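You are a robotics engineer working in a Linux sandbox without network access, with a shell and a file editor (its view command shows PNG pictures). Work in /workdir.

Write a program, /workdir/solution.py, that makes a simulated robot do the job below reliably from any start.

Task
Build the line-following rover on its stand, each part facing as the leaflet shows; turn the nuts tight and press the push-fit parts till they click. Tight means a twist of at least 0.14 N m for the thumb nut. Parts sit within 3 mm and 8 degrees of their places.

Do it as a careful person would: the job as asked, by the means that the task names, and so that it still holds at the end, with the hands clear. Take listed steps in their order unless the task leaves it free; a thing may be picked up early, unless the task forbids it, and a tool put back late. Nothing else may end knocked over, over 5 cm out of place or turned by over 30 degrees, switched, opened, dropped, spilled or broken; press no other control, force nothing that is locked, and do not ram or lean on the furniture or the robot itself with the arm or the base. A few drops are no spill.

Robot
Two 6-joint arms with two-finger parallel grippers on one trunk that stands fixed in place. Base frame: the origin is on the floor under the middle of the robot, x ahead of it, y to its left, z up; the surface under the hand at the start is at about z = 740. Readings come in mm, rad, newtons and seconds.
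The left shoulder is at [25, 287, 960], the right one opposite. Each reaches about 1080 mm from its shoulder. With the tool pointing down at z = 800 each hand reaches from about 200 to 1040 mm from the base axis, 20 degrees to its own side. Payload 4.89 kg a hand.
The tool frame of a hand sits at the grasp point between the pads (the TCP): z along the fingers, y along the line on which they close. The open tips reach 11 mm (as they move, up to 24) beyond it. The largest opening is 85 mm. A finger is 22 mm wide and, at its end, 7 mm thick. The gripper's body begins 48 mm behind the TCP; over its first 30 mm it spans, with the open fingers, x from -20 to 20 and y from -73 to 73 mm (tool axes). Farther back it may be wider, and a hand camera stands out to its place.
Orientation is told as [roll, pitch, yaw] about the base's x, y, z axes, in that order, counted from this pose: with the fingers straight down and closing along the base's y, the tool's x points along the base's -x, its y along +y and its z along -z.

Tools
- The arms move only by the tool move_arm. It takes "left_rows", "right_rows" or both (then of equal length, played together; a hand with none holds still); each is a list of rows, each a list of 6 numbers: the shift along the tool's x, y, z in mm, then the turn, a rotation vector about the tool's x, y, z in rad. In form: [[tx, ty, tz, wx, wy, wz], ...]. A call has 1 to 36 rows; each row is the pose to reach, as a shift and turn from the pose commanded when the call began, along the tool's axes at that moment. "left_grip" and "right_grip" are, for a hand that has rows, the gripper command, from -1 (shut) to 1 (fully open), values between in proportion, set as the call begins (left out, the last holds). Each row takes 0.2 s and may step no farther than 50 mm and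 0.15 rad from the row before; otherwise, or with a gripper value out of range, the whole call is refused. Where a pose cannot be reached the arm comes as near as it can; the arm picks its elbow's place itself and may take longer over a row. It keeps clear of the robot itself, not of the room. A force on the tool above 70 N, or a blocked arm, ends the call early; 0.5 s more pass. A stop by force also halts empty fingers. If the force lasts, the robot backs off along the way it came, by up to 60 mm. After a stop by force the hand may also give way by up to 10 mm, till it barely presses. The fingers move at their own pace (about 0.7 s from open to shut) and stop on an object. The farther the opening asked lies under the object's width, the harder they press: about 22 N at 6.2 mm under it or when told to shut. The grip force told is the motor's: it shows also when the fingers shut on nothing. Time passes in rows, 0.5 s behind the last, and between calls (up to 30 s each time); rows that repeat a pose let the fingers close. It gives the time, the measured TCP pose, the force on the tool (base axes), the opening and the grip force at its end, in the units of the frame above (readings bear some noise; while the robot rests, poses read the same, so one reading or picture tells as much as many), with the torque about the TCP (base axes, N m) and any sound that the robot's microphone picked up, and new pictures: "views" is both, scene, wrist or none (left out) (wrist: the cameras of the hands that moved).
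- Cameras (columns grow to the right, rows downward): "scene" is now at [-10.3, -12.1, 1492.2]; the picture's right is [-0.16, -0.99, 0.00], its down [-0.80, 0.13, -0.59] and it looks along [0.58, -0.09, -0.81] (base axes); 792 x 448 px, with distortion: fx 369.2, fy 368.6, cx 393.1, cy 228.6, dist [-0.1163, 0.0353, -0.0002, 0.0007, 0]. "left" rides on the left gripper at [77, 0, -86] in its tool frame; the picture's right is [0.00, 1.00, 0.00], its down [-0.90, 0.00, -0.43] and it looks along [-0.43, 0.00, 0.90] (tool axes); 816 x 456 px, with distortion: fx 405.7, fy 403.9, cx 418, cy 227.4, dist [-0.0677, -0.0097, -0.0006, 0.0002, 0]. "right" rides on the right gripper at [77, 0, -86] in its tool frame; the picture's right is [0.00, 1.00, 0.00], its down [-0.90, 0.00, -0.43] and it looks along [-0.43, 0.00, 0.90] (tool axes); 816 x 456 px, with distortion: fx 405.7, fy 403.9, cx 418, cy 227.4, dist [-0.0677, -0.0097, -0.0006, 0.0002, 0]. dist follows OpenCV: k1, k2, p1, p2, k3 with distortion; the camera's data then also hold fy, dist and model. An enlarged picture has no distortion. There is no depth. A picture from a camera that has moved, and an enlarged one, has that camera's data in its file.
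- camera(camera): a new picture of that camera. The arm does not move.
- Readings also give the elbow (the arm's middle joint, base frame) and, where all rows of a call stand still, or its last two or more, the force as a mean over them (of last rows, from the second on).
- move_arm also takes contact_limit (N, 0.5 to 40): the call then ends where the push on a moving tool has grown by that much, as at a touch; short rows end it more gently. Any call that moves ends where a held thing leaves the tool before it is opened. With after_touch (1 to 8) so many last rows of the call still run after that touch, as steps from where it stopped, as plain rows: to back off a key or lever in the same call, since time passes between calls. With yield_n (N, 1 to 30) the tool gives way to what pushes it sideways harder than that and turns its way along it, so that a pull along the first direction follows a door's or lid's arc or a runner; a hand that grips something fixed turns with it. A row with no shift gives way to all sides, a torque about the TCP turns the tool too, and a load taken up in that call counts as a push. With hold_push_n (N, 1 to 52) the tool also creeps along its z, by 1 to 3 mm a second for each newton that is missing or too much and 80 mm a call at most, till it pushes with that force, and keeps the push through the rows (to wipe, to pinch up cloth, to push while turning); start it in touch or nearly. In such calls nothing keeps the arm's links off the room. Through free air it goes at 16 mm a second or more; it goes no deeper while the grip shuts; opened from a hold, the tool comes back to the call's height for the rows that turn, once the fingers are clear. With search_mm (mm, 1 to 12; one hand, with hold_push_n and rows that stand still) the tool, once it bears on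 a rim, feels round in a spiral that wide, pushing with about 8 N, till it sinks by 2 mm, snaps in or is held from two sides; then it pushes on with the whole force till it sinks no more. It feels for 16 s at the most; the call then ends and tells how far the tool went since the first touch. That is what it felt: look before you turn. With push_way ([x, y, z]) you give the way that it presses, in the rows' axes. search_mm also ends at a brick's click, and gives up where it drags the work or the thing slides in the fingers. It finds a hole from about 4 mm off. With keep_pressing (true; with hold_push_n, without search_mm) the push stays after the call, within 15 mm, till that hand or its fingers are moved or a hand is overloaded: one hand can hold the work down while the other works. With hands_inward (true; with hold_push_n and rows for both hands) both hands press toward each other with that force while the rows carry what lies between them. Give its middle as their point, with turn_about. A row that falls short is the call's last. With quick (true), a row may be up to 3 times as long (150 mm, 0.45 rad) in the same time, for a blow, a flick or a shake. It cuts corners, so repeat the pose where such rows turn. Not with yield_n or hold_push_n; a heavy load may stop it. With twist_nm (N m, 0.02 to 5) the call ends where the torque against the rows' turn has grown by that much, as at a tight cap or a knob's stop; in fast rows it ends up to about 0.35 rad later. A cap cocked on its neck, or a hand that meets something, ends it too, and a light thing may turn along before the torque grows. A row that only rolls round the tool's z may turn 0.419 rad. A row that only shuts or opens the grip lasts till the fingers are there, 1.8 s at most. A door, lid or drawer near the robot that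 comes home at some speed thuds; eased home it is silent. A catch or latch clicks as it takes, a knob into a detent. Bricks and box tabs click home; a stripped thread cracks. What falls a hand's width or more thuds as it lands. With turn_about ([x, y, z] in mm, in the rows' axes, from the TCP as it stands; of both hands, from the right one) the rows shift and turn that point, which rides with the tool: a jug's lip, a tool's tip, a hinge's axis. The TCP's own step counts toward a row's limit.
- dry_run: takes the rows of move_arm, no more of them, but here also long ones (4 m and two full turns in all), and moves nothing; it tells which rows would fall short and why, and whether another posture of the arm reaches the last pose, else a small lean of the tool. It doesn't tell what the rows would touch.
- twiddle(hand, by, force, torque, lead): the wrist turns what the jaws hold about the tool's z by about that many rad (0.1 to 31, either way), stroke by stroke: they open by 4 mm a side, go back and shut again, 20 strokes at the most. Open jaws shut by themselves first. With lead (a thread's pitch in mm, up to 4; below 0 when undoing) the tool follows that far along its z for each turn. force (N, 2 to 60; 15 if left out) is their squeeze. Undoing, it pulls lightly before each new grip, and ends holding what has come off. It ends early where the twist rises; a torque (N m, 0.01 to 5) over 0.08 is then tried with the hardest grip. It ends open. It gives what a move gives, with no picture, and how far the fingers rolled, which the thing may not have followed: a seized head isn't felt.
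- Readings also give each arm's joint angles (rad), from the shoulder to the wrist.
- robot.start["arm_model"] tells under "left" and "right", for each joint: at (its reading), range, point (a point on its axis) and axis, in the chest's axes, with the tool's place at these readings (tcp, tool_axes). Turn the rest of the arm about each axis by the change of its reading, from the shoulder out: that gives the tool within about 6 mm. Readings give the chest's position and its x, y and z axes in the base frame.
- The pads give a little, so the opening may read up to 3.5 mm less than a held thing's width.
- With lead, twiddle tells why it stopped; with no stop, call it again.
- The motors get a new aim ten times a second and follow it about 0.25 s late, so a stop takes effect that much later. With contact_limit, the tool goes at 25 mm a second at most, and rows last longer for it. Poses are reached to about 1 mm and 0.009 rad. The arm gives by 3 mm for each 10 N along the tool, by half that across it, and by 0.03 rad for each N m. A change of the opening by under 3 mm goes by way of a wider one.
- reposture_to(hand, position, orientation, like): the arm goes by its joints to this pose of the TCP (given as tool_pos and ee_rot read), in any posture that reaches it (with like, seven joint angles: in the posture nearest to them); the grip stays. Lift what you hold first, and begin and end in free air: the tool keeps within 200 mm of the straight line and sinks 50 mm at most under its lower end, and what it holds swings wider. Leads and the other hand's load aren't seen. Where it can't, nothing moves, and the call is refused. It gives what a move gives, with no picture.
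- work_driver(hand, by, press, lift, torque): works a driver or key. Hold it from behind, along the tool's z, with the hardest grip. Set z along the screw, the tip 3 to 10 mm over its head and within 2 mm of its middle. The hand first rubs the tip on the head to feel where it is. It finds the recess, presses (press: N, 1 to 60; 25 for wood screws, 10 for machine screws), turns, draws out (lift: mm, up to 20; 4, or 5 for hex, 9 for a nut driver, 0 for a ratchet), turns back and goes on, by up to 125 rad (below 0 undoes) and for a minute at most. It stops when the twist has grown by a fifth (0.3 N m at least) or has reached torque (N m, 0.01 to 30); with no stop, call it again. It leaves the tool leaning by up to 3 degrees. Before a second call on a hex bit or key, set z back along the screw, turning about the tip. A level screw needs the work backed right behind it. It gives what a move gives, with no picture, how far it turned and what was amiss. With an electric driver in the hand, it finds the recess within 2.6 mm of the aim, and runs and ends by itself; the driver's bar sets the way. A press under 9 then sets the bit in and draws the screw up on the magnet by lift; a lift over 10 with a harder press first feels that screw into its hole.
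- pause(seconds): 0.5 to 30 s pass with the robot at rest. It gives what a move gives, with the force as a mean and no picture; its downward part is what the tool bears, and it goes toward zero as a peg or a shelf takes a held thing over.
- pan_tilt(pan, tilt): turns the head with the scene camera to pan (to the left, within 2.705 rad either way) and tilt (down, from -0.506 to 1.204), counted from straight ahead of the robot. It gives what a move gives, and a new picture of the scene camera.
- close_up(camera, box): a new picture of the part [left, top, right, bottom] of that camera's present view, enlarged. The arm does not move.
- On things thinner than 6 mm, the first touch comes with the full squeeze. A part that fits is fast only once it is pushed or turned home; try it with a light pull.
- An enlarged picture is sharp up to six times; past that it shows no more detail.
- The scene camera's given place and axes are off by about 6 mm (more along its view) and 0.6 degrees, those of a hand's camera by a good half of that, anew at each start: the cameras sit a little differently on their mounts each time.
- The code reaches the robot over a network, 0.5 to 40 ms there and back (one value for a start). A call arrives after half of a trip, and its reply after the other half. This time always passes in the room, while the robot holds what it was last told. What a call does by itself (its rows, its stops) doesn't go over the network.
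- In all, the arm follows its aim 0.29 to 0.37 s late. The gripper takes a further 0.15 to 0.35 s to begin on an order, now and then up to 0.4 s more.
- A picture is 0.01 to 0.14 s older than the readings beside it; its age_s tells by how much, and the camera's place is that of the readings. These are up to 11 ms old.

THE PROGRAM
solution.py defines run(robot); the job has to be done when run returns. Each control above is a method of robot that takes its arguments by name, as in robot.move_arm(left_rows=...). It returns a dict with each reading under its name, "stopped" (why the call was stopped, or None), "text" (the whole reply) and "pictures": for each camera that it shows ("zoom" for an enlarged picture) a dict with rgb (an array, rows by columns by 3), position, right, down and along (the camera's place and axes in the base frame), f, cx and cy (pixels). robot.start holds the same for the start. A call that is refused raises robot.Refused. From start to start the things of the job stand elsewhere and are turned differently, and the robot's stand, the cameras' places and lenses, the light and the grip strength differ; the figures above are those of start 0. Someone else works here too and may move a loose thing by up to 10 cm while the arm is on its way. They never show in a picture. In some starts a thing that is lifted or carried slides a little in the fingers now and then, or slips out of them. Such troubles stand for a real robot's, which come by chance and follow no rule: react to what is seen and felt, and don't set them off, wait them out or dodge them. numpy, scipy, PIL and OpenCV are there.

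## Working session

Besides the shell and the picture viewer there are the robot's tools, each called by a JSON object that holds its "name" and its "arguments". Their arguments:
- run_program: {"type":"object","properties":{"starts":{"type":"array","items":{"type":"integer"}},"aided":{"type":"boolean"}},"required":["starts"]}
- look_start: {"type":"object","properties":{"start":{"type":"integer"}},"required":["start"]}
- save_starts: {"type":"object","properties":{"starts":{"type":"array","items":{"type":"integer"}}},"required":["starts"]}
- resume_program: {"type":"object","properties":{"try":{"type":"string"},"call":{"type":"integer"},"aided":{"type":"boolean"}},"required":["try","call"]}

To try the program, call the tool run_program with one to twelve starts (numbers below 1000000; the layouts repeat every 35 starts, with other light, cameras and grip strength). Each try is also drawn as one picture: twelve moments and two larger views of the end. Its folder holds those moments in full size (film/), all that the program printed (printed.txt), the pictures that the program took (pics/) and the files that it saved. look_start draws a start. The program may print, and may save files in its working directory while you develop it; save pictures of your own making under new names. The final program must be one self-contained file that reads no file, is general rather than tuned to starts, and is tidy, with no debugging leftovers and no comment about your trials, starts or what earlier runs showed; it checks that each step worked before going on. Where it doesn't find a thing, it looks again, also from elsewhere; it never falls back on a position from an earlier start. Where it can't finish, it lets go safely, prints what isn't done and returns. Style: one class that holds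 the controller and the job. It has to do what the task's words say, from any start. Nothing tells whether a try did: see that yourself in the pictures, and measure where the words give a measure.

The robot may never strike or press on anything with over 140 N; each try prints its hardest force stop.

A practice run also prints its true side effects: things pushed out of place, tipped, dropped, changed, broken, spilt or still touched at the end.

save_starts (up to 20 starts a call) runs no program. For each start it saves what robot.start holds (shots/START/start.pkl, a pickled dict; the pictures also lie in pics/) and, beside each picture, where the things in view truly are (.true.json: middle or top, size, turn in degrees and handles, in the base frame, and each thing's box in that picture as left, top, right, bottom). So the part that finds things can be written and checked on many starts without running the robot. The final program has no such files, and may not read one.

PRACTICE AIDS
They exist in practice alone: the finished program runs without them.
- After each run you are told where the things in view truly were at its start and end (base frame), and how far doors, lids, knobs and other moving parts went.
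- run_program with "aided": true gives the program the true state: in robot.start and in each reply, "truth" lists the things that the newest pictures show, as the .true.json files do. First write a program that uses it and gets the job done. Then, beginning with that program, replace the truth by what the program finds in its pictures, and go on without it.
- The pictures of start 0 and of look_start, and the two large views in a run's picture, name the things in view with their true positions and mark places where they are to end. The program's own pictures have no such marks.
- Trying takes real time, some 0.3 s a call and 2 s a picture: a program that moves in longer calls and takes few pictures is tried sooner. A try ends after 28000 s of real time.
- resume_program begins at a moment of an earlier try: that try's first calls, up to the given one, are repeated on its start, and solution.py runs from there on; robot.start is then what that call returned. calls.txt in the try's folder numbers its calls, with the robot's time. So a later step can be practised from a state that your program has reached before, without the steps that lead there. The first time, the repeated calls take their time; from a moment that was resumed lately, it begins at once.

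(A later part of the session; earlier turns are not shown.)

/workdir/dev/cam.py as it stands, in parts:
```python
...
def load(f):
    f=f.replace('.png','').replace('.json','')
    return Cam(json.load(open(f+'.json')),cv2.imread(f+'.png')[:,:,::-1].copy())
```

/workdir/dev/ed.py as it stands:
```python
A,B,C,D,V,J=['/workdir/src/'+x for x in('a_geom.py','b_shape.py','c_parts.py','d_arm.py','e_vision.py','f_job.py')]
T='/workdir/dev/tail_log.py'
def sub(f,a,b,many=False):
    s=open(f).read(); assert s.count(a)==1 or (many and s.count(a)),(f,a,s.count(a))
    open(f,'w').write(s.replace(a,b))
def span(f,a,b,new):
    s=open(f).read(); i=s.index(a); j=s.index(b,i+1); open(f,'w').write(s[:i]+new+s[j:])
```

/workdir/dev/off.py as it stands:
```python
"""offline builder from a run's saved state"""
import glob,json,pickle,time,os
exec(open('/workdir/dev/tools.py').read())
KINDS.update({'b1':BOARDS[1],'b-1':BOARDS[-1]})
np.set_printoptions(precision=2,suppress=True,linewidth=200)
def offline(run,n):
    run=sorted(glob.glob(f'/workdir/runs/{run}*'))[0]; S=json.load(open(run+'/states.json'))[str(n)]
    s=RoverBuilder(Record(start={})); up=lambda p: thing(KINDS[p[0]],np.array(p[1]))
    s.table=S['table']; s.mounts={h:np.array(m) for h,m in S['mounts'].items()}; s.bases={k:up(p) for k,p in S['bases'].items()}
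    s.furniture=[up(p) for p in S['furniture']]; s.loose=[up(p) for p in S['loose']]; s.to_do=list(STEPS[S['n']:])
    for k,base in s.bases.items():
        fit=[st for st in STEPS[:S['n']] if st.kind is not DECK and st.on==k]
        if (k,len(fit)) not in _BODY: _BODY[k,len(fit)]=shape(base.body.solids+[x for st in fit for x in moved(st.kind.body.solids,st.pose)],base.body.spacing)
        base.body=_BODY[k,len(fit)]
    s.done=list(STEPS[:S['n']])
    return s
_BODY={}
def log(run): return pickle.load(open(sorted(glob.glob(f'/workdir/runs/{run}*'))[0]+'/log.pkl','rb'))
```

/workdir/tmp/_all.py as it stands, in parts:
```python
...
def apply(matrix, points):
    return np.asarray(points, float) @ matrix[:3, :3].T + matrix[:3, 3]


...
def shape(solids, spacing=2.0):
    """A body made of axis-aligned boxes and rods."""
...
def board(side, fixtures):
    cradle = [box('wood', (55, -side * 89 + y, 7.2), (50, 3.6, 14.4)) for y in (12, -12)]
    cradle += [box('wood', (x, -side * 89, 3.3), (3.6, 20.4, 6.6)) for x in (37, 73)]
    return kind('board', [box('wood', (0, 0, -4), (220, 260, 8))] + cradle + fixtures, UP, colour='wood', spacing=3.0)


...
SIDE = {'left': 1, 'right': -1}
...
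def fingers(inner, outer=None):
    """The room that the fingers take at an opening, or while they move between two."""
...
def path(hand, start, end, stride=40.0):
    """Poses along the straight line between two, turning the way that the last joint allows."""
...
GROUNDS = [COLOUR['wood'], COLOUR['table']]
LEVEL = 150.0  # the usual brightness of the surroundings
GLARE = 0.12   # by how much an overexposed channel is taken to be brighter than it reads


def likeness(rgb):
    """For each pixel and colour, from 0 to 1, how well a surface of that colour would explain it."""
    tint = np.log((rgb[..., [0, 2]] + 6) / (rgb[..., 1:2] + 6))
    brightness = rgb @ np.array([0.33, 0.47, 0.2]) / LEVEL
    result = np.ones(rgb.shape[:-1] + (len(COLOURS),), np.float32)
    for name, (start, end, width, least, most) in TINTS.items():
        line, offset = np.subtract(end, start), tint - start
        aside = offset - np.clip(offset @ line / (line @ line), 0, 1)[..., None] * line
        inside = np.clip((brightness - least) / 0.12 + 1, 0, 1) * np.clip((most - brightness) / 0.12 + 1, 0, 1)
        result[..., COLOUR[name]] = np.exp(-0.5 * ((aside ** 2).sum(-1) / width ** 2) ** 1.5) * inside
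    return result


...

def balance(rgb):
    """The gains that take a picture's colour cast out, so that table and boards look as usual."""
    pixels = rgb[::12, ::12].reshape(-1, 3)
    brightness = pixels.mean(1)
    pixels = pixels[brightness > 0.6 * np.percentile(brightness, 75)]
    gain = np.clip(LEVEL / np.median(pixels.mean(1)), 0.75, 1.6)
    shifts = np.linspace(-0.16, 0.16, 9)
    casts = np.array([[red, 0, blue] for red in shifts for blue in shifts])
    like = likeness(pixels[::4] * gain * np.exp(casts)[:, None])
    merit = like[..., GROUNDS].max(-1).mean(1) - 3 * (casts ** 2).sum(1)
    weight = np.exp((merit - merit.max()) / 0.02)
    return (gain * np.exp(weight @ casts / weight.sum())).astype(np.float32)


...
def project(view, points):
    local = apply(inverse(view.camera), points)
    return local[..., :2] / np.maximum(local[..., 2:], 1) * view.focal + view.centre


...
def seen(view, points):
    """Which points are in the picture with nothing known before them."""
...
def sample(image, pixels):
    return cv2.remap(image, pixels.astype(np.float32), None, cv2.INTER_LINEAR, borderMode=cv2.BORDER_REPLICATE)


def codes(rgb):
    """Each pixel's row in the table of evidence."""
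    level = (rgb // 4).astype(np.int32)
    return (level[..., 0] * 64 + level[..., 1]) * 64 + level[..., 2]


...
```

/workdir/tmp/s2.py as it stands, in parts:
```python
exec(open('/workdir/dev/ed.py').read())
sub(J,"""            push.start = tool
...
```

```bash
cd /workdir; cat > tmp/s4.py <<'E'
exec(open('/workdir/dev/off.py').read())
out={}
for run in sorted(glob.glob('/workdir/runs/0[23]*/log.pkl')):
    d=os.path.dirname(run); n=int(d.split('start')[1])
    L=pickle.load(open(run,'rb'))
    if not isinstance(L,dict) or 'log' not in L or len(L['log'])<28 or 'pic' not in L['log'][0] or L['log'][0].get('radius')!=200: continue
    rec={}
    for h in SIDE:
        es=[e for e in L['log'] if e['hand']==h]
        es=es[:15]+es[15::4][:25]
        rec[h]=[(e['radius'],cv2.GaussianBlur((cv2.imdecode(e['pic']['rgb'],1) if e['pic']['rgb'].ndim<3 else e['pic']['rgb']),(0,0),0.7)[::6,::6].copy()) for e in es]
    fs=sorted(glob.glob(d+'/pics/00*zoom.png'))[:2]
    rec['scene']=[(0,cv2.GaussianBlur(cv2.imread(f)[:,:,::-1],(0,0),0.7)[::6,::6].copy()) for f in fs]
    rec['start']={c:cv2.imread(d+f'/pics/000_{c}.png')[::3,::3,::-1].copy() for c in ('left','right','scene') if os.path.exists(d+f'/pics/000_{c}.png')}
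    out[n]=rec
pickle.dump(out,open('/workdir/tmp/casts.pkl','wb')); print(sorted(out))
E
time python tmp/s4.py; cat > tmp/s5.py <<'E'
exec(open('/workdir/dev/off.py').read())
D=pickle.load(open('/workdir/tmp/casts.pkl','rb'))
shifts=np.arange(-0.48,0.481,0.04); casts=np.array([[r,0,b] for r in shifts for b in shifts])
def merit(rgb):
    pixels=rgb[::2,::2].reshape(-1,3).astype(np.float32); br=pixels.mean(1); pixels=pixels[br>0.6*np.percentile(br,75)]
    gain=np.clip(LEVEL/np.median(pixels.mean(1)),0.75,1.6)
    px=pixels[::4]*gain*np.exp(casts)[:,None]
    return LG[codes(np.minimum(px,255))].mean(1)
levels=np.arange(64)*4+1.5
LG=likeness(np.stack(np.meshgrid(levels,levels,levels,indexing='ij'),-1).reshape(-1,3))[:,GROUNDS].max(1)
for n,rec in sorted(D.items()):
    line=f'{n:4d}'
    for c in ('left','right','scene'):
        if not rec[c]: continue
        M=np.array([merit(im) for r,im in rec[c][:15]]); m=M.mean(0)
        w=np.exp((m-m.max())/0.02); c0=w@casts/w.sum()
        W=np.exp((M-M.max(1,keepdims=True))/0.02); each=W@casts/W.sum(1,keepdims=True)
        line+=f' | {c0[0]:5.2f} {c0[2]:5.2f} m{m.max():.2f} sd{each[:,0].std():.2f},{each[:,2].std():.2f}'
    print(line)
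E
time python tmp/s5.py
```

```text
[0, 1, 2, 3, 4, 5, 7, 8, 9, 11, 12, 13, 14, 15, 16, 18, 19, 20, 21, 22, 23, 24, 25, 26, 27, 28, 29, 30, 31, 32, 33, 34, 38, 45, 51, 59, 64, 70, 71, 72, 73, 74, 75, 76, 77, 78, 79, 80, 81, 82, 83, 84, 85, 86, 87, 88, 89, 90, 91, 92, 93, 94, 95, 96, 97, 103, 120]
   0 |  0.11 -0.18 m0.73 sd0.11,0.15 | -0.02  0.03 m0.78 sd0.09,0.12
   1 |  0.12 -0.18 m0.70 sd0.12,0.16 |  0.02 -0.05 m0.79 sd0.09,0.13
   2 |  0.08 -0.08 m0.67 sd0.12,0.15 | -0.04  0.05 m0.77 sd0.10,0.13
   3 |  0.14 -0.17 m0.70 sd0.12,0.16 | -0.01  0.03 m0.80 sd0.09,0.11
   4 |  0.17 -0.28 m0.72 sd0.12,0.16 |  0.04 -0.07 m0.79 sd0.10,0.13
   5 |  0.02 -0.00 m0.71 sd0.11,0.15 | -0.06  0.03 m0.81 sd0.06,0.08
   7 |  0.15 -0.20 m0.69 sd0.12,0.15 | -0.02  0.01 m0.76 sd0.09,0.12
   8 |  0.03 -0.07 m0.72 sd0.12,0.16 | -0.07  0.02 m0.81 sd0.09,0.12
   9 |  0.19 -0.25 m0.70 sd0.11,0.14 |  0.11 -0.10 m0.78 sd0.10,0.13
  11 |  0.17 -0.28 m0.72 sd0.11,0.15 |  0.07 -0.14 m0.79 sd0.10,0.14
  12 |  0.19 -0.26 m0.72 sd0.12,0.16 |  0.05 -0.12 m0.78 sd0.09,0.13
  13 |  0.19 -0.25 m0.72 sd0.11,0.15 |  0.12 -0.17 m0.81 sd0.10,0.14
  14 |  0.14 -0.22 m0.74 sd0.11,0.14 |  0.01 -0.07 m0.79 sd0.09,0.12
  15 |  0.21 -0.28 m0.75 sd0.11,0.15 |  0.03 -0.06 m0.79 sd0.10,0.13
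  16 |  0.13 -0.23 m0.74 sd0.11,0.16 |  0.12 -0.21 m0.82 sd0.09,0.13
  18 |  0.12 -0.15 m0.70 sd0.12,0.15 | -0.01  0.04 m0.80 sd0.08,0.12
  19 |  0.17 -0.27 m0.74 sd0.11,0.15 |  0.18 -0.25 m0.82 sd0.08,0.12
  20 |  0.12 -0.19 m0.69 sd0.12,0.15 |  0.01 -0.02 m0.79 sd0.08,0.11
  21 |  0.06 -0.07 m0.67 sd0.12,0.15 | -0.07  0.07 m0.78 sd0.08,0.11
  22 | -0.04 -0.00 m0.71 sd0.13,0.15 | -0.02  0.00 m0.81 sd0.06,0.08
  23 |  0.18 -0.26 m0.72 sd0.11,0.15 |  0.08 -0.17 m0.79 sd0.09,0.13
  24 |  0.16 -0.24 m0.76 sd0.09,0.12 |  0.12 -0.18 m0.81 sd0.09,0.13
  25 |  0.17 -0.30 m0.73 sd0.11,0.14 |  0.03 -0.09 m0.79 sd0.07,0.10
  26 |  0.00 -0.06 m0.73 sd0.11,0.14 | -0.01 -0.05 m0.83 sd0.08,0.11
  27 |  0.16 -0.18 m0.70 sd0.12,0.15 |  0.02 -0.10 m0.78 sd0.08,0.12
  28 |  0.16 -0.29 m0.71 sd0.11,0.15 |  0.00 -0.02 m0.79 sd0.09,0.12
  29 |  0.15 -0.24 m0.75 sd0.11,0.15 |  0.04 -0.05 m0.83 sd0.08,0.11
  30 |  0.16 -0.28 m0.76 sd0.11,0.15 |  0.07 -0.13 m0.81 sd0.09,0.13
  31 |  0.20 -0.27 m0.73 sd0.11,0.15 | -0.06 -0.00 m0.81 sd0.07,0.10
  32 |  0.15 -0.25 m0.72 sd0.11,0.15 |  0.00 -0.07 m0.81 sd0.09,0.12
  33 |  0.17 -0.26 m0.75 sd0.11,0.15 |  0.17 -0.24 m0.83 sd0.08,0.12
  34 |  0.11 -0.15 m0.69 sd0.11,0.15 | -0.01  0.02 m0.79 sd0.08,0.11
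  38 |  0.21 -0.34 m0.75 sd0.06,0.06 | -0.03 -0.03 m0.81 sd0.10,0.13
  45 |  0.12 -0.16 m0.71 sd0.12,0.15 |  0.01 -0.02 m0.81 sd0.07,0.09
  51 |  0.19 -0.27 m0.77 sd0.11,0.15 |  0.13 -0.19 m0.81 sd0.10,0.14
  59 |  0.11 -0.21 m0.72 sd0.11,0.14 | -0.09  0.05 m0.79 sd0.08,0.11 |  0.16 -0.24 m0.82 sd0.01,0.01
  64 |  0.15 -0.20 m0.70 sd0.12,0.15 | -0.00 -0.01 m0.79 sd0.11,0.14
  70 |  0.14 -0.22 m0.68 sd0.11,0.14 |  0.03 -0.04 m0.75 sd0.11,0.14 |  0.12 -0.20 m0.78 sd0.07,0.10
  71 |  0.00 -0.07 m0.70 sd0.12,0.16 | -0.09  0.07 m0.81 sd0.05,0.08 |  0.09 -0.16 m0.78 sd0.05,0.06
  72 |  0.18 -0.29 m0.72 sd0.11,0.14 |  0.03 -0.07 m0.80 sd0.10,0.14 |  0.23 -0.30 m0.84 sd0.02,0.03
  73 |  0.02 -0.11 m0.70 sd0.12,0.15 | -0.08  0.03 m0.81 sd0.09,0.12 |  0.09 -0.20 m0.82 sd0.01,0.02
  74 |  0.18 -0.23 m0.71 sd0.11,0.15 |  0.08 -0.10 m0.77 sd0.09,0.13 |  0.19 -0.24 m0.81 sd0.00,0.00
  75 |  0.07 -0.08 m0.68 sd0.12,0.15 | -0.03  0.03 m0.79 sd0.07,0.10 |  0.07 -0.13 m0.77 sd0.05,0.07
  76 |  0.01  0.01 m0.67 sd0.12,0.15 | -0.08  0.08 m0.79 sd0.08,0.10 |  0.14 -0.16 m0.77 sd0.04,0.05
  77 |  0.19 -0.25 m0.71 sd0.11,0.14 |  0.04 -0.08 m0.79 sd0.10,0.14 |  0.19 -0.29 m0.81 sd0.02,0.03
  78 |  0.12 -0.18 m0.69 sd0.11,0.15 | -0.04  0.00 m0.78 sd0.09,0.12 |  0.15 -0.21 m0.79 sd0.03,0.04
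  79 |  0.06 -0.15 m0.71 sd0.12,0.16 | -0.09  0.03 m0.82 sd0.06,0.09 |  0.19 -0.30 m0.82 sd0.00,0.00
  80 |  0.11 -0.19 m0.70 sd0.12,0.15 | -0.08  0.04 m0.78 sd0.09,0.12 |  0.15 -0.24 m0.80 sd0.02,0.02
  81 |  0.15 -0.25 m0.73 sd0.11,0.14 |  0.10 -0.16 m0.83 sd0.09,0.13 |  0.14 -0.22 m0.82 sd0.03,0.03
  82 |  0.11 -0.15 m0.67 sd0.12,0.15 | -0.03  0.05 m0.76 sd0.09,0.12 |  0.09 -0.12 m0.77 sd0.01,0.02
  83 |  0.20 -0.27 m0.74 sd0.11,0.14 |  0.14 -0.17 m0.78 sd0.09,0.12 |  0.20 -0.26 m0.82 sd0.03,0.05
  84 |  0.18 -0.25 m0.74 sd0.09,0.12 |  0.16 -0.23 m0.81 sd0.08,0.12 |  0.16 -0.24 m0.83 sd0.06,0.07
  85 |  0.12 -0.20 m0.73 sd0.10,0.14 | -0.00 -0.04 m0.76 sd0.09,0.13 |  0.19 -0.27 m0.81 sd0.03,0.03
  86 |  0.02 -0.08 m0.69 sd0.12,0.15 | -0.07  0.02 m0.79 sd0.09,0.13 |  0.16 -0.27 m0.80 sd0.03,0.04
  87 |  0.15 -0.28 m0.72 sd0.12,0.16 |  0.04 -0.11 m0.78 sd0.09,0.13 |  0.09 -0.18 m0.80 sd0.02,0.03
  88 |  0.18 -0.28 m0.74 sd0.11,0.15 |  0.11 -0.20 m0.83 sd0.10,0.13 |  0.13 -0.25 m0.83 sd0.00,0.00
  89 |  0.10 -0.20 m0.73 sd0.11,0.15 |  0.04 -0.08 m0.81 sd0.08,0.12 |  0.22 -0.29 m0.81 sd0.01,0.01
  90 |  0.21 -0.26 m0.71 sd0.11,0.14 |  0.06 -0.05 m0.77 sd0.09,0.13 |  0.21 -0.26 m0.80 sd0.03,0.04
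  91 |  0.20 -0.26 m0.72 sd0.11,0.15 |  0.08 -0.09 m0.78 sd0.10,0.13 |  0.18 -0.23 m0.79 sd0.03,0.04
  92 |  0.14 -0.23 m0.70 sd0.11,0.15 |  0.13 -0.18 m0.82 sd0.09,0.13 |  0.11 -0.17 m0.82 sd0.01,0.02
  93 |  0.17 -0.28 m0.74 sd0.11,0.16 |  0.03 -0.08 m0.80 sd0.08,0.12 |  0.16 -0.25 m0.81 sd0.00,0.00
  94 |  0.10 -0.17 m0.70 sd0.12,0.16 | -0.05  0.05 m0.80 sd0.10,0.13 |  0.13 -0.22 m0.81 sd0.00,0.01
  95 |  0.16 -0.27 m0.72 sd0.11,0.15 |  0.07 -0.11 m0.79 sd0.09,0.12 |  0.21 -0.32 m0.83 sd0.03,0.03
  96 |  0.18 -0.23 m0.70 sd0.12,0.15 |  0.01 -0.00 m0.78 sd0.08,0.11 |  0.15 -0.21 m0.80 sd0.04,0.05
  97 | -0.03 -0.13 m0.71 sd0.12,0.15 |  0.07 -0.12 m0.80 sd0.08,0.11 |  0.07 -0.19 m0.81 sd0.00,0.01
 103 |  0.16 -0.24 m0.76 sd0.10,0.13 |  0.11 -0.15 m0.81 sd0.08,0.12 |  0.17 -0.24 m0.84 sd0.00,0.00
 120 |  0.17 -0.29 m0.75 sd0.11,0.15 |  0.13 -0.25 m0.81 sd0.10,0.14 |  0.16 -0.25 m0.82 sd0.03,0.04
real	0m19.732s
user	0m16.048s
sys	0m2.169s

real	0m29.075s
user	0m29.427s
sys	0m0.141s
```

```bash
cd /workdir; cat > tmp/s6.py <<'E'
exec(open('/workdir/dev/off.py').read())
R={}
for run in sorted(glob.glob('/workdir/runs/0[23]*/log.pkl')):
    R[int(os.path.dirname(run).split('start')[1])]=R.get(int(os.path.dirname(run).split('start')[1]),[])+[run]
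rows=[]
for n,runs in sorted(R.items()):
  for run in runs[::-1]:
    L=pickle.load(open(run,'rb'))
    if not isinstance(L,dict) or 'log' not in L or len(L['log'])<28 or 'pic' not in L['log'][0] or L['log'][0].get('radius')!=200: continue
    C=L['things'][0][1]; line=f'{n:4d}'
    wood=apply(C,[(x,s*y,-24) for x in range(-130,31,10) for y in range(145,345,10) for s in (1,-1)])
    tab=apply(C,[(x,y,-32) for x in list(range(90,150,10))+[-200,-210] for y in range(-400,400,10) if abs(y)>90])
    for h in SIDE:
        T=[];U=[];B=[];G=[]
        for e in [e for e in L['log'] if e['hand']==h][:15]:
            rgb=(cv2.imdecode(e['pic']['rgb'],1) if e['pic']['rgb'].ndim<3 else e['pic']['rgb'])
            rgb=cv2.GaussianBlur(rgb.astype(np.float32),(0,0),0.7)
            v=Record(camera=e['tool']@L['mounts'][h],focal=e['pic']['f'],centre=np.array([e['pic']['cx'],e['pic']['cy']]),size=np.array(rgb.shape[1::-1]),screens=[(shape(fingers(e['width']),50),e['tool'])]); v.eye=v.camera[:3,3]
            g=balance(rgb); G.append(np.log(g[[0,2]]/g[1]))
            for pts,out in ((wood,T),(tab,U)):
                ok=seen(v,pts)
                if ok.sum()>40:
                    px=sample(rgb,project(v,pts[ok])[None])[0]; out.append(np.median(np.log((px[:,[0,2]]+6)/(px[:,1:2]+6)),0))
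                    if out is T: B.append(np.median(px,0))
        T,U,G=np.array(T),np.array(U),np.array(G); t,u=np.median(T,0),np.median(U,0); rows.append(np.r_[t,u,G.mean(0)])
        line+=f' | w {t[0]:5.2f} {t[1]:5.2f} ({T.std(0).max():.2f}) R{np.max(B):3.0f} t {u[0]:5.2f} {u[1]:5.2f} bal {G.mean(0)[0]:5.2f} {G.mean(0)[1]:5.2f}'
    print(line); break
rows=np.array(rows); print(rows.mean(0),rows.std(0)); print(np.corrcoef(rows.T)); print((rows[:,:2]+rows[:,4:]).mean(0),(rows[:,:2]+rows[:,4:]).std(0),(rows[:,2:4]+rows[:,4:]).mean(0),(rows[:,:2]-rows[:,2:4]).std(0))
E
time python tmp/s6.py
```

```text
   0 | w  0.21 -0.37 (0.02) R237 t -0.07  0.01 bal -0.06  0.06 | w  0.18 -0.37 (0.03) R182 t -0.11  0.02 bal -0.03  0.06
   1 | w  0.19 -0.35 (0.02) R205 t -0.09  0.03 bal -0.04  0.04 | w  0.21 -0.36 (0.03) R204 t -0.08  0.02 bal -0.06  0.05
   2 | w  0.16 -0.35 (0.02) R180 t -0.13  0.03 bal -0.02  0.05 | w  0.20 -0.38 (0.02) R190 t -0.09  0.01 bal -0.04  0.07
   3 | w  0.14 -0.33 (0.03) R196 t -0.13  0.05 bal -0.00  0.03 | w  0.16 -0.35 (0.04) R181 t -0.13  0.05 bal -0.02  0.04
   4 | w  0.19 -0.33 (0.03) R220 t -0.08  0.04 bal -0.04  0.02 | w  0.18 -0.33 (0.04) R198 t -0.10  0.05 bal -0.04  0.03
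   5 | w  0.16 -0.34 (0.02) R172 t -0.13  0.04 bal -0.02  0.05 | w  0.21 -0.34 (0.03) R185 t -0.08  0.04 bal -0.06  0.04
   7 | w  0.18 -0.35 (0.02) R197 t -0.09  0.02 bal -0.03  0.04 | w  0.22 -0.40 (0.03) R165 t -0.07 -0.00 bal -0.05  0.06
   8 | w  0.19 -0.33 (0.03) R211 t -0.09  0.05 bal -0.03  0.03 | w  0.23 -0.36 (0.04) R203 t -0.06  0.04 bal -0.07  0.03
   9 | w  0.18 -0.36 (0.03) R199 t -0.09  0.01 bal -0.02  0.04 | w  0.14 -0.35 (0.03) R187 t -0.13  0.03 bal -0.01  0.05
  11 | w  0.18 -0.29 (0.03) R210 t -0.09  0.06 bal -0.04  0.01 | w  0.19 -0.32 (0.04) R238 t -0.09  0.05 bal -0.05  0.02
  12 | w  0.17 -0.31 (0.03) R178 t -0.11  0.05 bal -0.03  0.03 | w  0.22 -0.35 (0.03) R227 t -0.07  0.02 bal -0.06  0.05
  13 | w  0.18 -0.36 (0.03) R213 t -0.09 -0.01 bal -0.03  0.06 | w  0.20 -0.38 (0.04) R221 t -0.07 -0.01 bal -0.04  0.07
  14 | w  0.23 -0.39 (0.02) R221 t -0.04 -0.02 bal -0.07  0.07 | w  0.24 -0.38 (0.03) R217 t -0.04  0.00 bal -0.08  0.06
  15 | w  0.16 -0.32 (0.03) R221 t -0.11  0.05 bal -0.03  0.03 | w  0.18 -0.34 (0.04) R196 t -0.10  0.05 bal -0.03  0.03
  16 | w  0.21 -0.34 (0.04) R231 t -0.06  0.03 bal -0.06  0.03 | w  0.20 -0.33 (0.04) R203 t -0.08  0.04 bal -0.04  0.02
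  18 | w  0.18 -0.37 (0.03) R208 t -0.10  0.01 bal -0.02  0.05 | w  0.18 -0.38 (0.04) R181 t -0.12  0.02 bal -0.02  0.06
  19 | w  0.20 -0.34 (0.03) R241 t -0.07  0.02 bal -0.05  0.04 | w  0.19 -0.37 (0.03) R226 t -0.09  0.01 bal -0.04  0.06
  20 | w  0.19 -0.34 (0.02) R185 t -0.09  0.04 bal -0.03  0.02 | w  0.17 -0.34 (0.03) R187 t -0.11  0.04 bal -0.04  0.04
  21 | w  0.18 -0.36 (0.02) R198 t -0.10  0.02 bal -0.03  0.05 | w  0.23 -0.41 (0.03) R195 t -0.05 -0.02 bal -0.06  0.07
  22 | w  0.21 -0.34 (0.03) R188 t -0.06  0.04 bal -0.06  0.03 | w  0.17 -0.31 (0.03) R170 t -0.12  0.08 bal -0.03  0.01
  23 | w  0.17 -0.32 (0.03) R202 t -0.10  0.04 bal -0.03  0.03 | w  0.23 -0.37 (0.04) R234 t -0.05  0.02 bal -0.07  0.05
  24 | w  0.22 -0.40 (0.03) R235 t -0.05 -0.03 bal -0.06  0.08 | w  0.23 -0.42 (0.04) R201 t -0.05 -0.03 bal -0.07  0.09
  25 | w  0.18 -0.28 (0.03) R219 t -0.09  0.08 bal -0.05  0.01 | w  0.17 -0.30 (0.04) R195 t -0.11  0.07 bal -0.05  0.02
  26 | w  0.18 -0.30 (0.03) R176 t -0.10  0.08 bal -0.04 -0.00 | w  0.18 -0.30 (0.03) R219 t -0.10  0.07 bal -0.05  0.01
  27 | w  0.17 -0.37 (0.03) R191 t -0.10  0.01 bal -0.01  0.05 | w  0.20 -0.31 (0.03) R203 t -0.08  0.07 bal -0.06  0.01
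  28 | w  0.12 -0.19 (0.02) R190 t -0.16  0.18 bal -0.01 -0.07 | w  0.19 -0.34 (0.03) R211 t -0.09  0.03 bal -0.05  0.05
  29 | w  0.19 -0.31 (0.03) R226 t -0.07  0.03 bal -0.04  0.03 | w  0.14 -0.31 (0.04) R240 t -0.14  0.06 bal -0.01  0.02
  30 | w  0.21 -0.33 (0.03) R246 t -0.06  0.04 bal -0.06  0.03 | w  0.20 -0.35 (0.04) R216 t -0.07  0.03 bal -0.05  0.04
  31 | w  0.16 -0.32 (0.02) R211 t -0.11  0.05 bal -0.03  0.04 | w  0.25 -0.37 (0.03) R209 t -0.04  0.01 bal -0.09  0.06
  32 | w  0.19 -0.32 (0.02) R200 t -0.09  0.05 bal -0.05  0.02 | w  0.21 -0.34 (0.03) R227 t -0.07  0.05 bal -0.07  0.03
  33 | w  0.21 -0.36 (0.03) R246 t -0.06 -0.01 bal -0.06  0.06 | w  0.20 -0.38 (0.04) R225 t -0.08  0.00 bal -0.04  0.06
  34 | w  0.22 -0.42 (0.03) R212 t -0.05 -0.05 bal -0.05  0.09 | w  0.20 -0.40 (0.03) R202 t -0.07 -0.02 bal -0.05  0.08
  38 | w  0.14 -0.29 (0.06) R254 t -0.07  0.06 bal -0.06  0.02 | w  0.21 -0.32 (0.04) R229 t -0.08  0.06 bal -0.07  0.03
  45 | w  0.17 -0.34 (0.03) R203 t -0.10  0.03 bal -0.02  0.03 | w  0.17 -0.34 (0.03) R212 t -0.10  0.03 bal -0.04  0.05
  51 | w  0.20 -0.36 (0.03) R247 t -0.07  0.01 bal -0.04  0.05 | w  0.18 -0.35 (0.04) R210 t -0.10  0.03 bal -0.03  0.04
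  59 | w  0.23 -0.37 (0.03) R209 t -0.05  0.02 bal -0.07  0.05 | w  0.26 -0.40 (0.04) R207 t -0.03 -0.01 bal -0.09  0.07
  64 | w  0.17 -0.33 (0.02) R172 t -0.11  0.04 bal -0.03  0.04 | w  0.19 -0.34 (0.04) R185 t -0.10  0.04 bal -0.04  0.04
  70 | w  0.16 -0.30 (0.02) R185 t -0.13  0.08 bal -0.03  0.02 | w  0.14 -0.31 (0.02) R148 t -0.15  0.08 bal -0.02  0.02
  71 | w  0.23 -0.36 (0.03) R206 t -0.05  0.02 bal -0.07  0.05 | w  0.23 -0.38 (0.03) R166 t -0.06  0.02 bal -0.07  0.06
  72 | w  0.18 -0.30 (0.02) R214 t -0.10  0.06 bal -0.05  0.02 | w  0.19 -0.33 (0.03) R235 t -0.09  0.04 bal -0.05  0.04
  73 | w  0.26 -0.38 (0.03) R206 t -0.02 -0.01 bal -0.09  0.05 | w  0.26 -0.40 (0.04) R224 t -0.03 -0.01 bal -0.09  0.07
  74 | w  0.18 -0.38 (0.02) R230 t -0.08 -0.01 bal -0.02  0.06 | w  0.22 -0.42 (0.03) R198 t -0.05 -0.03 bal -0.04  0.08
  75 | w  0.16 -0.34 (0.02) R176 t -0.12  0.04 bal -0.02  0.04 | w  0.18 -0.34 (0.03) R169 t -0.10  0.04 bal -0.04  0.04
  76 | w  0.18 -0.36 (0.02) R172 t -0.11  0.02 bal -0.03  0.05 | w  0.22 -0.38 (0.03) R174 t -0.07 -0.00 bal -0.07  0.07
  77 | w  0.17 -0.34 (0.02) R201 t -0.10  0.04 bal -0.02  0.03 | w  0.21 -0.38 (0.03) R229 t -0.07  0.01 bal -0.05  0.06
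  78 | w  0.20 -0.36 (0.02) R219 t -0.08  0.02 bal -0.04  0.04 | w  0.24 -0.38 (0.03) R189 t -0.04  0.01 bal -0.07  0.05
  79 | w  0.23 -0.36 (0.03) R213 t -0.04  0.02 bal -0.07  0.04 | w  0.28 -0.39 (0.04) R224 t  0.00 -0.01 bal -0.10  0.06
  80 | w  0.19 -0.32 (0.02) R202 t -0.08  0.04 bal -0.04  0.02 | w  0.24 -0.36 (0.04) R200 t -0.05  0.03 bal -0.07  0.04
  81 | w  0.21 -0.34 (0.03) R243 t -0.06  0.01 bal -0.06  0.06 | w  0.21 -0.37 (0.04) R250 t -0.07  0.00 bal -0.05  0.06
  82 | w  0.22 -0.40 (0.02) R194 t -0.06 -0.01 bal -0.05  0.06 | w  0.21 -0.41 (0.03) R165 t -0.07 -0.02 bal -0.04  0.08
  83 | w  0.16 -0.31 (0.03) R220 t -0.11  0.04 bal -0.02  0.04 | w  0.14 -0.32 (0.04) R219 t -0.14  0.05 bal -0.02  0.04
  84 | w  0.21 -0.39 (0.02) R226 t -0.06 -0.02 bal -0.05  0.07 | w  0.21 -0.39 (0.02) R221 t -0.07 -0.01 bal -0.05  0.07
  85 | w  0.23 -0.40 (0.03) R206 t -0.04 -0.02 bal -0.07  0.07 | w  0.25 -0.40 (0.03) R213 t -0.04 -0.01 bal -0.07  0.06
  86 | w  0.22 -0.35 (0.03) R195 t -0.06  0.02 bal -0.07  0.04 | w  0.24 -0.37 (0.03) R201 t -0.05  0.02 bal -0.08  0.05
  87 | w  0.18 -0.28 (0.02) R195 t -0.09  0.08 bal -0.06  0.01 | w  0.18 -0.30 (0.03) R206 t -0.10  0.07 bal -0.06  0.02
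  88 | w  0.18 -0.31 (0.02) R231 t -0.10  0.04 bal -0.03  0.03 | w  0.20 -0.34 (0.04) R250 t -0.08  0.04 bal -0.05  0.03
  89 | w  0.23 -0.34 (0.04) R224 t -0.05  0.02 bal -0.07  0.04 | w  0.20 -0.36 (0.04) R221 t -0.08  0.02 bal -0.05  0.05
  90 | w  0.16 -0.35 (0.02) R218 t -0.11  0.02 bal -0.01  0.04 | w  0.16 -0.36 (0.03) R200 t -0.12  0.02 bal -0.01  0.05
  91 | w  0.16 -0.32 (0.02) R199 t -0.12  0.04 bal -0.02  0.03 | w  0.16 -0.34 (0.03) R205 t -0.12  0.04 bal -0.02  0.04
  92 | w  0.21 -0.36 (0.02) R225 t -0.05  0.01 bal -0.06  0.05 | w  0.20 -0.38 (0.03) R243 t -0.07  0.01 bal -0.04  0.05
  93 | w  0.20 -0.33 (0.03) R210 t -0.07  0.03 bal -0.05  0.03 | w  0.22 -0.36 (0.04) R229 t -0.06  0.01 bal -0.06  0.06
  94 | w  0.21 -0.35 (0.03) R224 t -0.07  0.02 bal -0.06  0.05 | w  0.21 -0.40 (0.04) R210 t -0.08  0.01 bal -0.05  0.06
  95 | w  0.21 -0.33 (0.02) R221 t -0.06  0.03 bal -0.06  0.03 | w  0.18 -0.33 (0.04) R212 t -0.10  0.04 bal -0.04  0.03
  96 | w  0.16 -0.33 (0.02) R178 t -0.12  0.03 bal -0.02  0.04 | w  0.17 -0.35 (0.03) R193 t -0.11  0.02 bal -0.03  0.06
  97 | w  0.40 -0.47 (0.03) R254 t  0.13 -0.09 bal -0.01 -0.14 | w  0.22 -0.39 (0.04) R254 t -0.05 -0.01 bal -0.05  0.06
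 103 | w  0.23 -0.39 (0.04) R215 t -0.04 -0.02 bal -0.06  0.07 | w  0.22 -0.42 (0.04) R225 t -0.05 -0.04 bal -0.06  0.09
 120 | w  0.18 -0.30 (0.03) R233 t -0.09  0.06 bal -0.05  0.01 | w  0.21 -0.31 (0.03) R229 t -0.07  0.06 bal -0.06  0.01
[ 0.2  -0.35 -0.08  0.03 -0.05  0.04] [0.03 0.04 0.03 0.03 0.02 0.03]
[[ 1.   -0.68  0.96 -0.68 -0.68  0.05]
 [-0.68  1.   -0.64  0.96  0.3  -0.55]
 [ 0.96 -0.64  1.   -0.69 -0.66  0.02]
 [-0.68  0.96 -0.69  1.    0.29 -0.53]
 [-0.68  0.3  -0.66  0.29  1.   -0.33]
 [ 0.05 -0.55  0.02 -0.53 -0.33  1.  ]]
[ 0.15 -0.31] [0.02 0.03] [-0.13  0.07] [0.01 0.01]
real	0m58.603s
user	0m57.394s
sys	0m1.065s
```

{"name": "save_starts", "arguments": {"starts": [1000,1001,1002,1003,1004,1005,1006,1007,1008,1009,1010,1011,1012,1013,1014,1015,1016,1017,1018,1019]}}

```text
shots/1000: start.pkl, pics/000_scene.true.json, pics/000_right.true.json, pics/000_left.true.json
shots/1001: start.pkl, pics/000_scene.true.json, pics/000_right.true.json, pics/000_left.true.json
shots/1002: start.pkl, pics/000_scene.true.json, pics/000_right.true.json, pics/000_left.true.json
shots/1003: start.pkl, pics/000_scene.true.json, pics/000_right.true.json, pics/000_left.true.json
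shots/1004: start.pkl, pics/000_scene.true.json, pics/000_right.true.json, pics/000_left.true.json
shots/1005: start.pkl, pics/000_scene.true.json, pics/000_right.true.json, pics/000_left.true.json
shots/1006: start.pkl, pics/000_scene.true.json, pics/000_right.true.json, pics/000_left.true.json
shots/1007: start.pkl, pics/000_scene.true.json, pics/000_right.true.json, pics/000_left.true.json
shots/1008: start.pkl, pics/000_scene.true.json, pics/000_right.true.json, pics/000_left.true.json
shots/1009: start.pkl, pics/000_scene.true.json, pics/000_right.true.json, pics/000_left.true.json
shots/1010: start.pkl, pics/000_scene.true.json, pics/000_right.true.json, pics/000_left.true.json
shots/1011: start.pkl, pics/000_scene.true.json, pics/000_right.true.json, pics/000_left.true.json
shots/1012: start.pkl, pics/000_scene.true.json, pics/000_right.true.json, pics/000_left.true.json
shots/1013: start.pkl, pics/000_scene.true.json, pics/000_right.true.json, pics/000_left.true.json
shots/1014: start.pkl, pics/000_scene.true.json, pics/000_right.true.json, pics/000_left.true.json
shots/1015: start.pkl, pics/000_scene.true.json, pics/000_right.true.json, pics/000_left.true.json
shots/1016: start.pkl, pics/000_scene.true.json, pics/000_right.true.json, pics/000_left.true.json
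shots/1017: start.pkl, pics/000_scene.true.json, pics/000_right.true.json, pics/000_left.true.json
shots/1018: start.pkl, pics/000_scene.true.json, pics/000_right.true.json, pics/000_left.true.json
shots/1019: start.pkl, pics/000_scene.true.json, pics/000_right.true.json, pics/000_left.true.json
```

```bash
cd /workdir; cat > tmp/s7.py <<'E'
exec(open('/workdir/dev/ed.py').read())
sub(V,"""LEVEL = 150.0  # the usual brightness of the surroundings
""","""GROUND_TINTS = (0.2, -0.35), (-0.08, 0.03)  # how an ordinary camera shows the boards and the table
LEVEL = 150.0  # the usual brightness of the surroundings
""")
sub(V,'''def likeness(rgb):
    """For each pixel and colour, from 0 to 1, how well a surface of that colour would explain it."""
    tint = np.log((rgb[..., [0, 2]] + 6) / (rgb[..., 1:2] + 6))
    brightness = rgb @ np.array([0.33, 0.47, 0.2]) / LEVEL
''','''def tint_of(rgb):
    return np.log((rgb[..., [0, 2]] + 6) / (rgb[..., 1:2] + 6))


def likeness(rgb):
    """For each pixel and colour, from 0 to 1, how well a surface of that colour would explain it."""
    tint, brightness = tint_of(rgb), rgb @ np.array([0.33, 0.47, 0.2]) / LEVEL
''')
sub(V,'''def balance(rgb):
''','''def camera_gains(rgb):
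    """The gains that make a camera an ordinary one, from a picture that shows both the table and a board."""
    pixels = cv2.resize(rgb.astype(np.float32), None, fx=0.25, fy=0.25, interpolation=cv2.INTER_AREA)
    tints, shifts = tint_of(pixels[pixels.mean(2) > 50]), np.linspace(-0.4, 0.4, 81)
    casts = np.stack(np.meshgrid(shifts, 0, shifts, indexing='ij'), -1)[:, 0]
    weight = np.exp(-10 * (casts ** 2).sum(2))
    for usual in GROUND_TINTS:
        counts = np.histogram2d(*(tints - usual).T, bins=81, range=[(-0.405, 0.405)] * 2)[0]
        weight *= cv2.GaussianBlur(counts, (0, 0), 2.5) + 0.1
    cast = np.average(casts.reshape(-1, 3), axis=0, weights=weight.ravel() ** 8)
    return np.exp(cast.mean() - cast).astype(np.float32)


def balance(rgb):
''')
E
python tmp/s7.py; cat > tmp/s8.py <<'E'
exec(open('/workdir/dev/off.py').read())
A=[]
for d in sorted(glob.glob('/workdir/runs/03[2-9]*/pics'))+sorted(glob.glob('/workdir/shots/*/pics')):
    r=[]
    for c in ('left','right','scene'):
        im=cv2.imread(d+f'/000_{c}.png')[:,:,::-1]; g=camera_gains(im); r+=list(-np.log(g[[0,2]]/g[1]))
    A.append(r)
    if np.abs(r).max()>0.085 or len(sys.argv)>1 and '034' in d: print(d.split('/')[-2],np.array(r).round(2))
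A=np.array(A); print(len(A),np.median(A,0),np.median(np.abs(A-np.median(A,0)),0)*1.48)
E
python tmp/s8.py all
```

```text
034_start120 [-0.01  0.04  0.01  0.04 -0.01  0.01]
034_start80 [-0.01  0.03  0.03  0.01 -0.03  0.04]
034_start86 [ 0.02  0.    0.03 -0.01  0.02 -0.  ]
034_start90 [-0.04  0.02 -0.04  0.   -0.04 -0.  ]
034_start91 [-0.04  0.04 -0.04  0.02 -0.01 -0.03]
034_start92 [ 0.01  0.   -0.   -0.01  0.02 -0.03]
034_start93 [ 0.    0.01  0.02 -0.   -0.01  0.01]
034_start95 [ 0.01  0.02 -0.02  0.03 -0.04  0.06]
034_start96 [-0.04  0.01 -0.03 -0.    0.   -0.03]
034_start97 [ 0.2  -0.13  0.02 -0.03  0.09 -0.08]
1006 [-0.08  0.09 -0.05  0.06 -0.07  0.05]
1012 [-0.    0.05 -0.07  0.09 -0.15  0.14]
17 [-0.07  0.07 -0.1   0.07 -0.06  0.04]
70 [-0.01  0.01 -0.    0.01 -0.01 -0.  ] [0.04 0.03 0.03 0.03 0.03 0.04]
```

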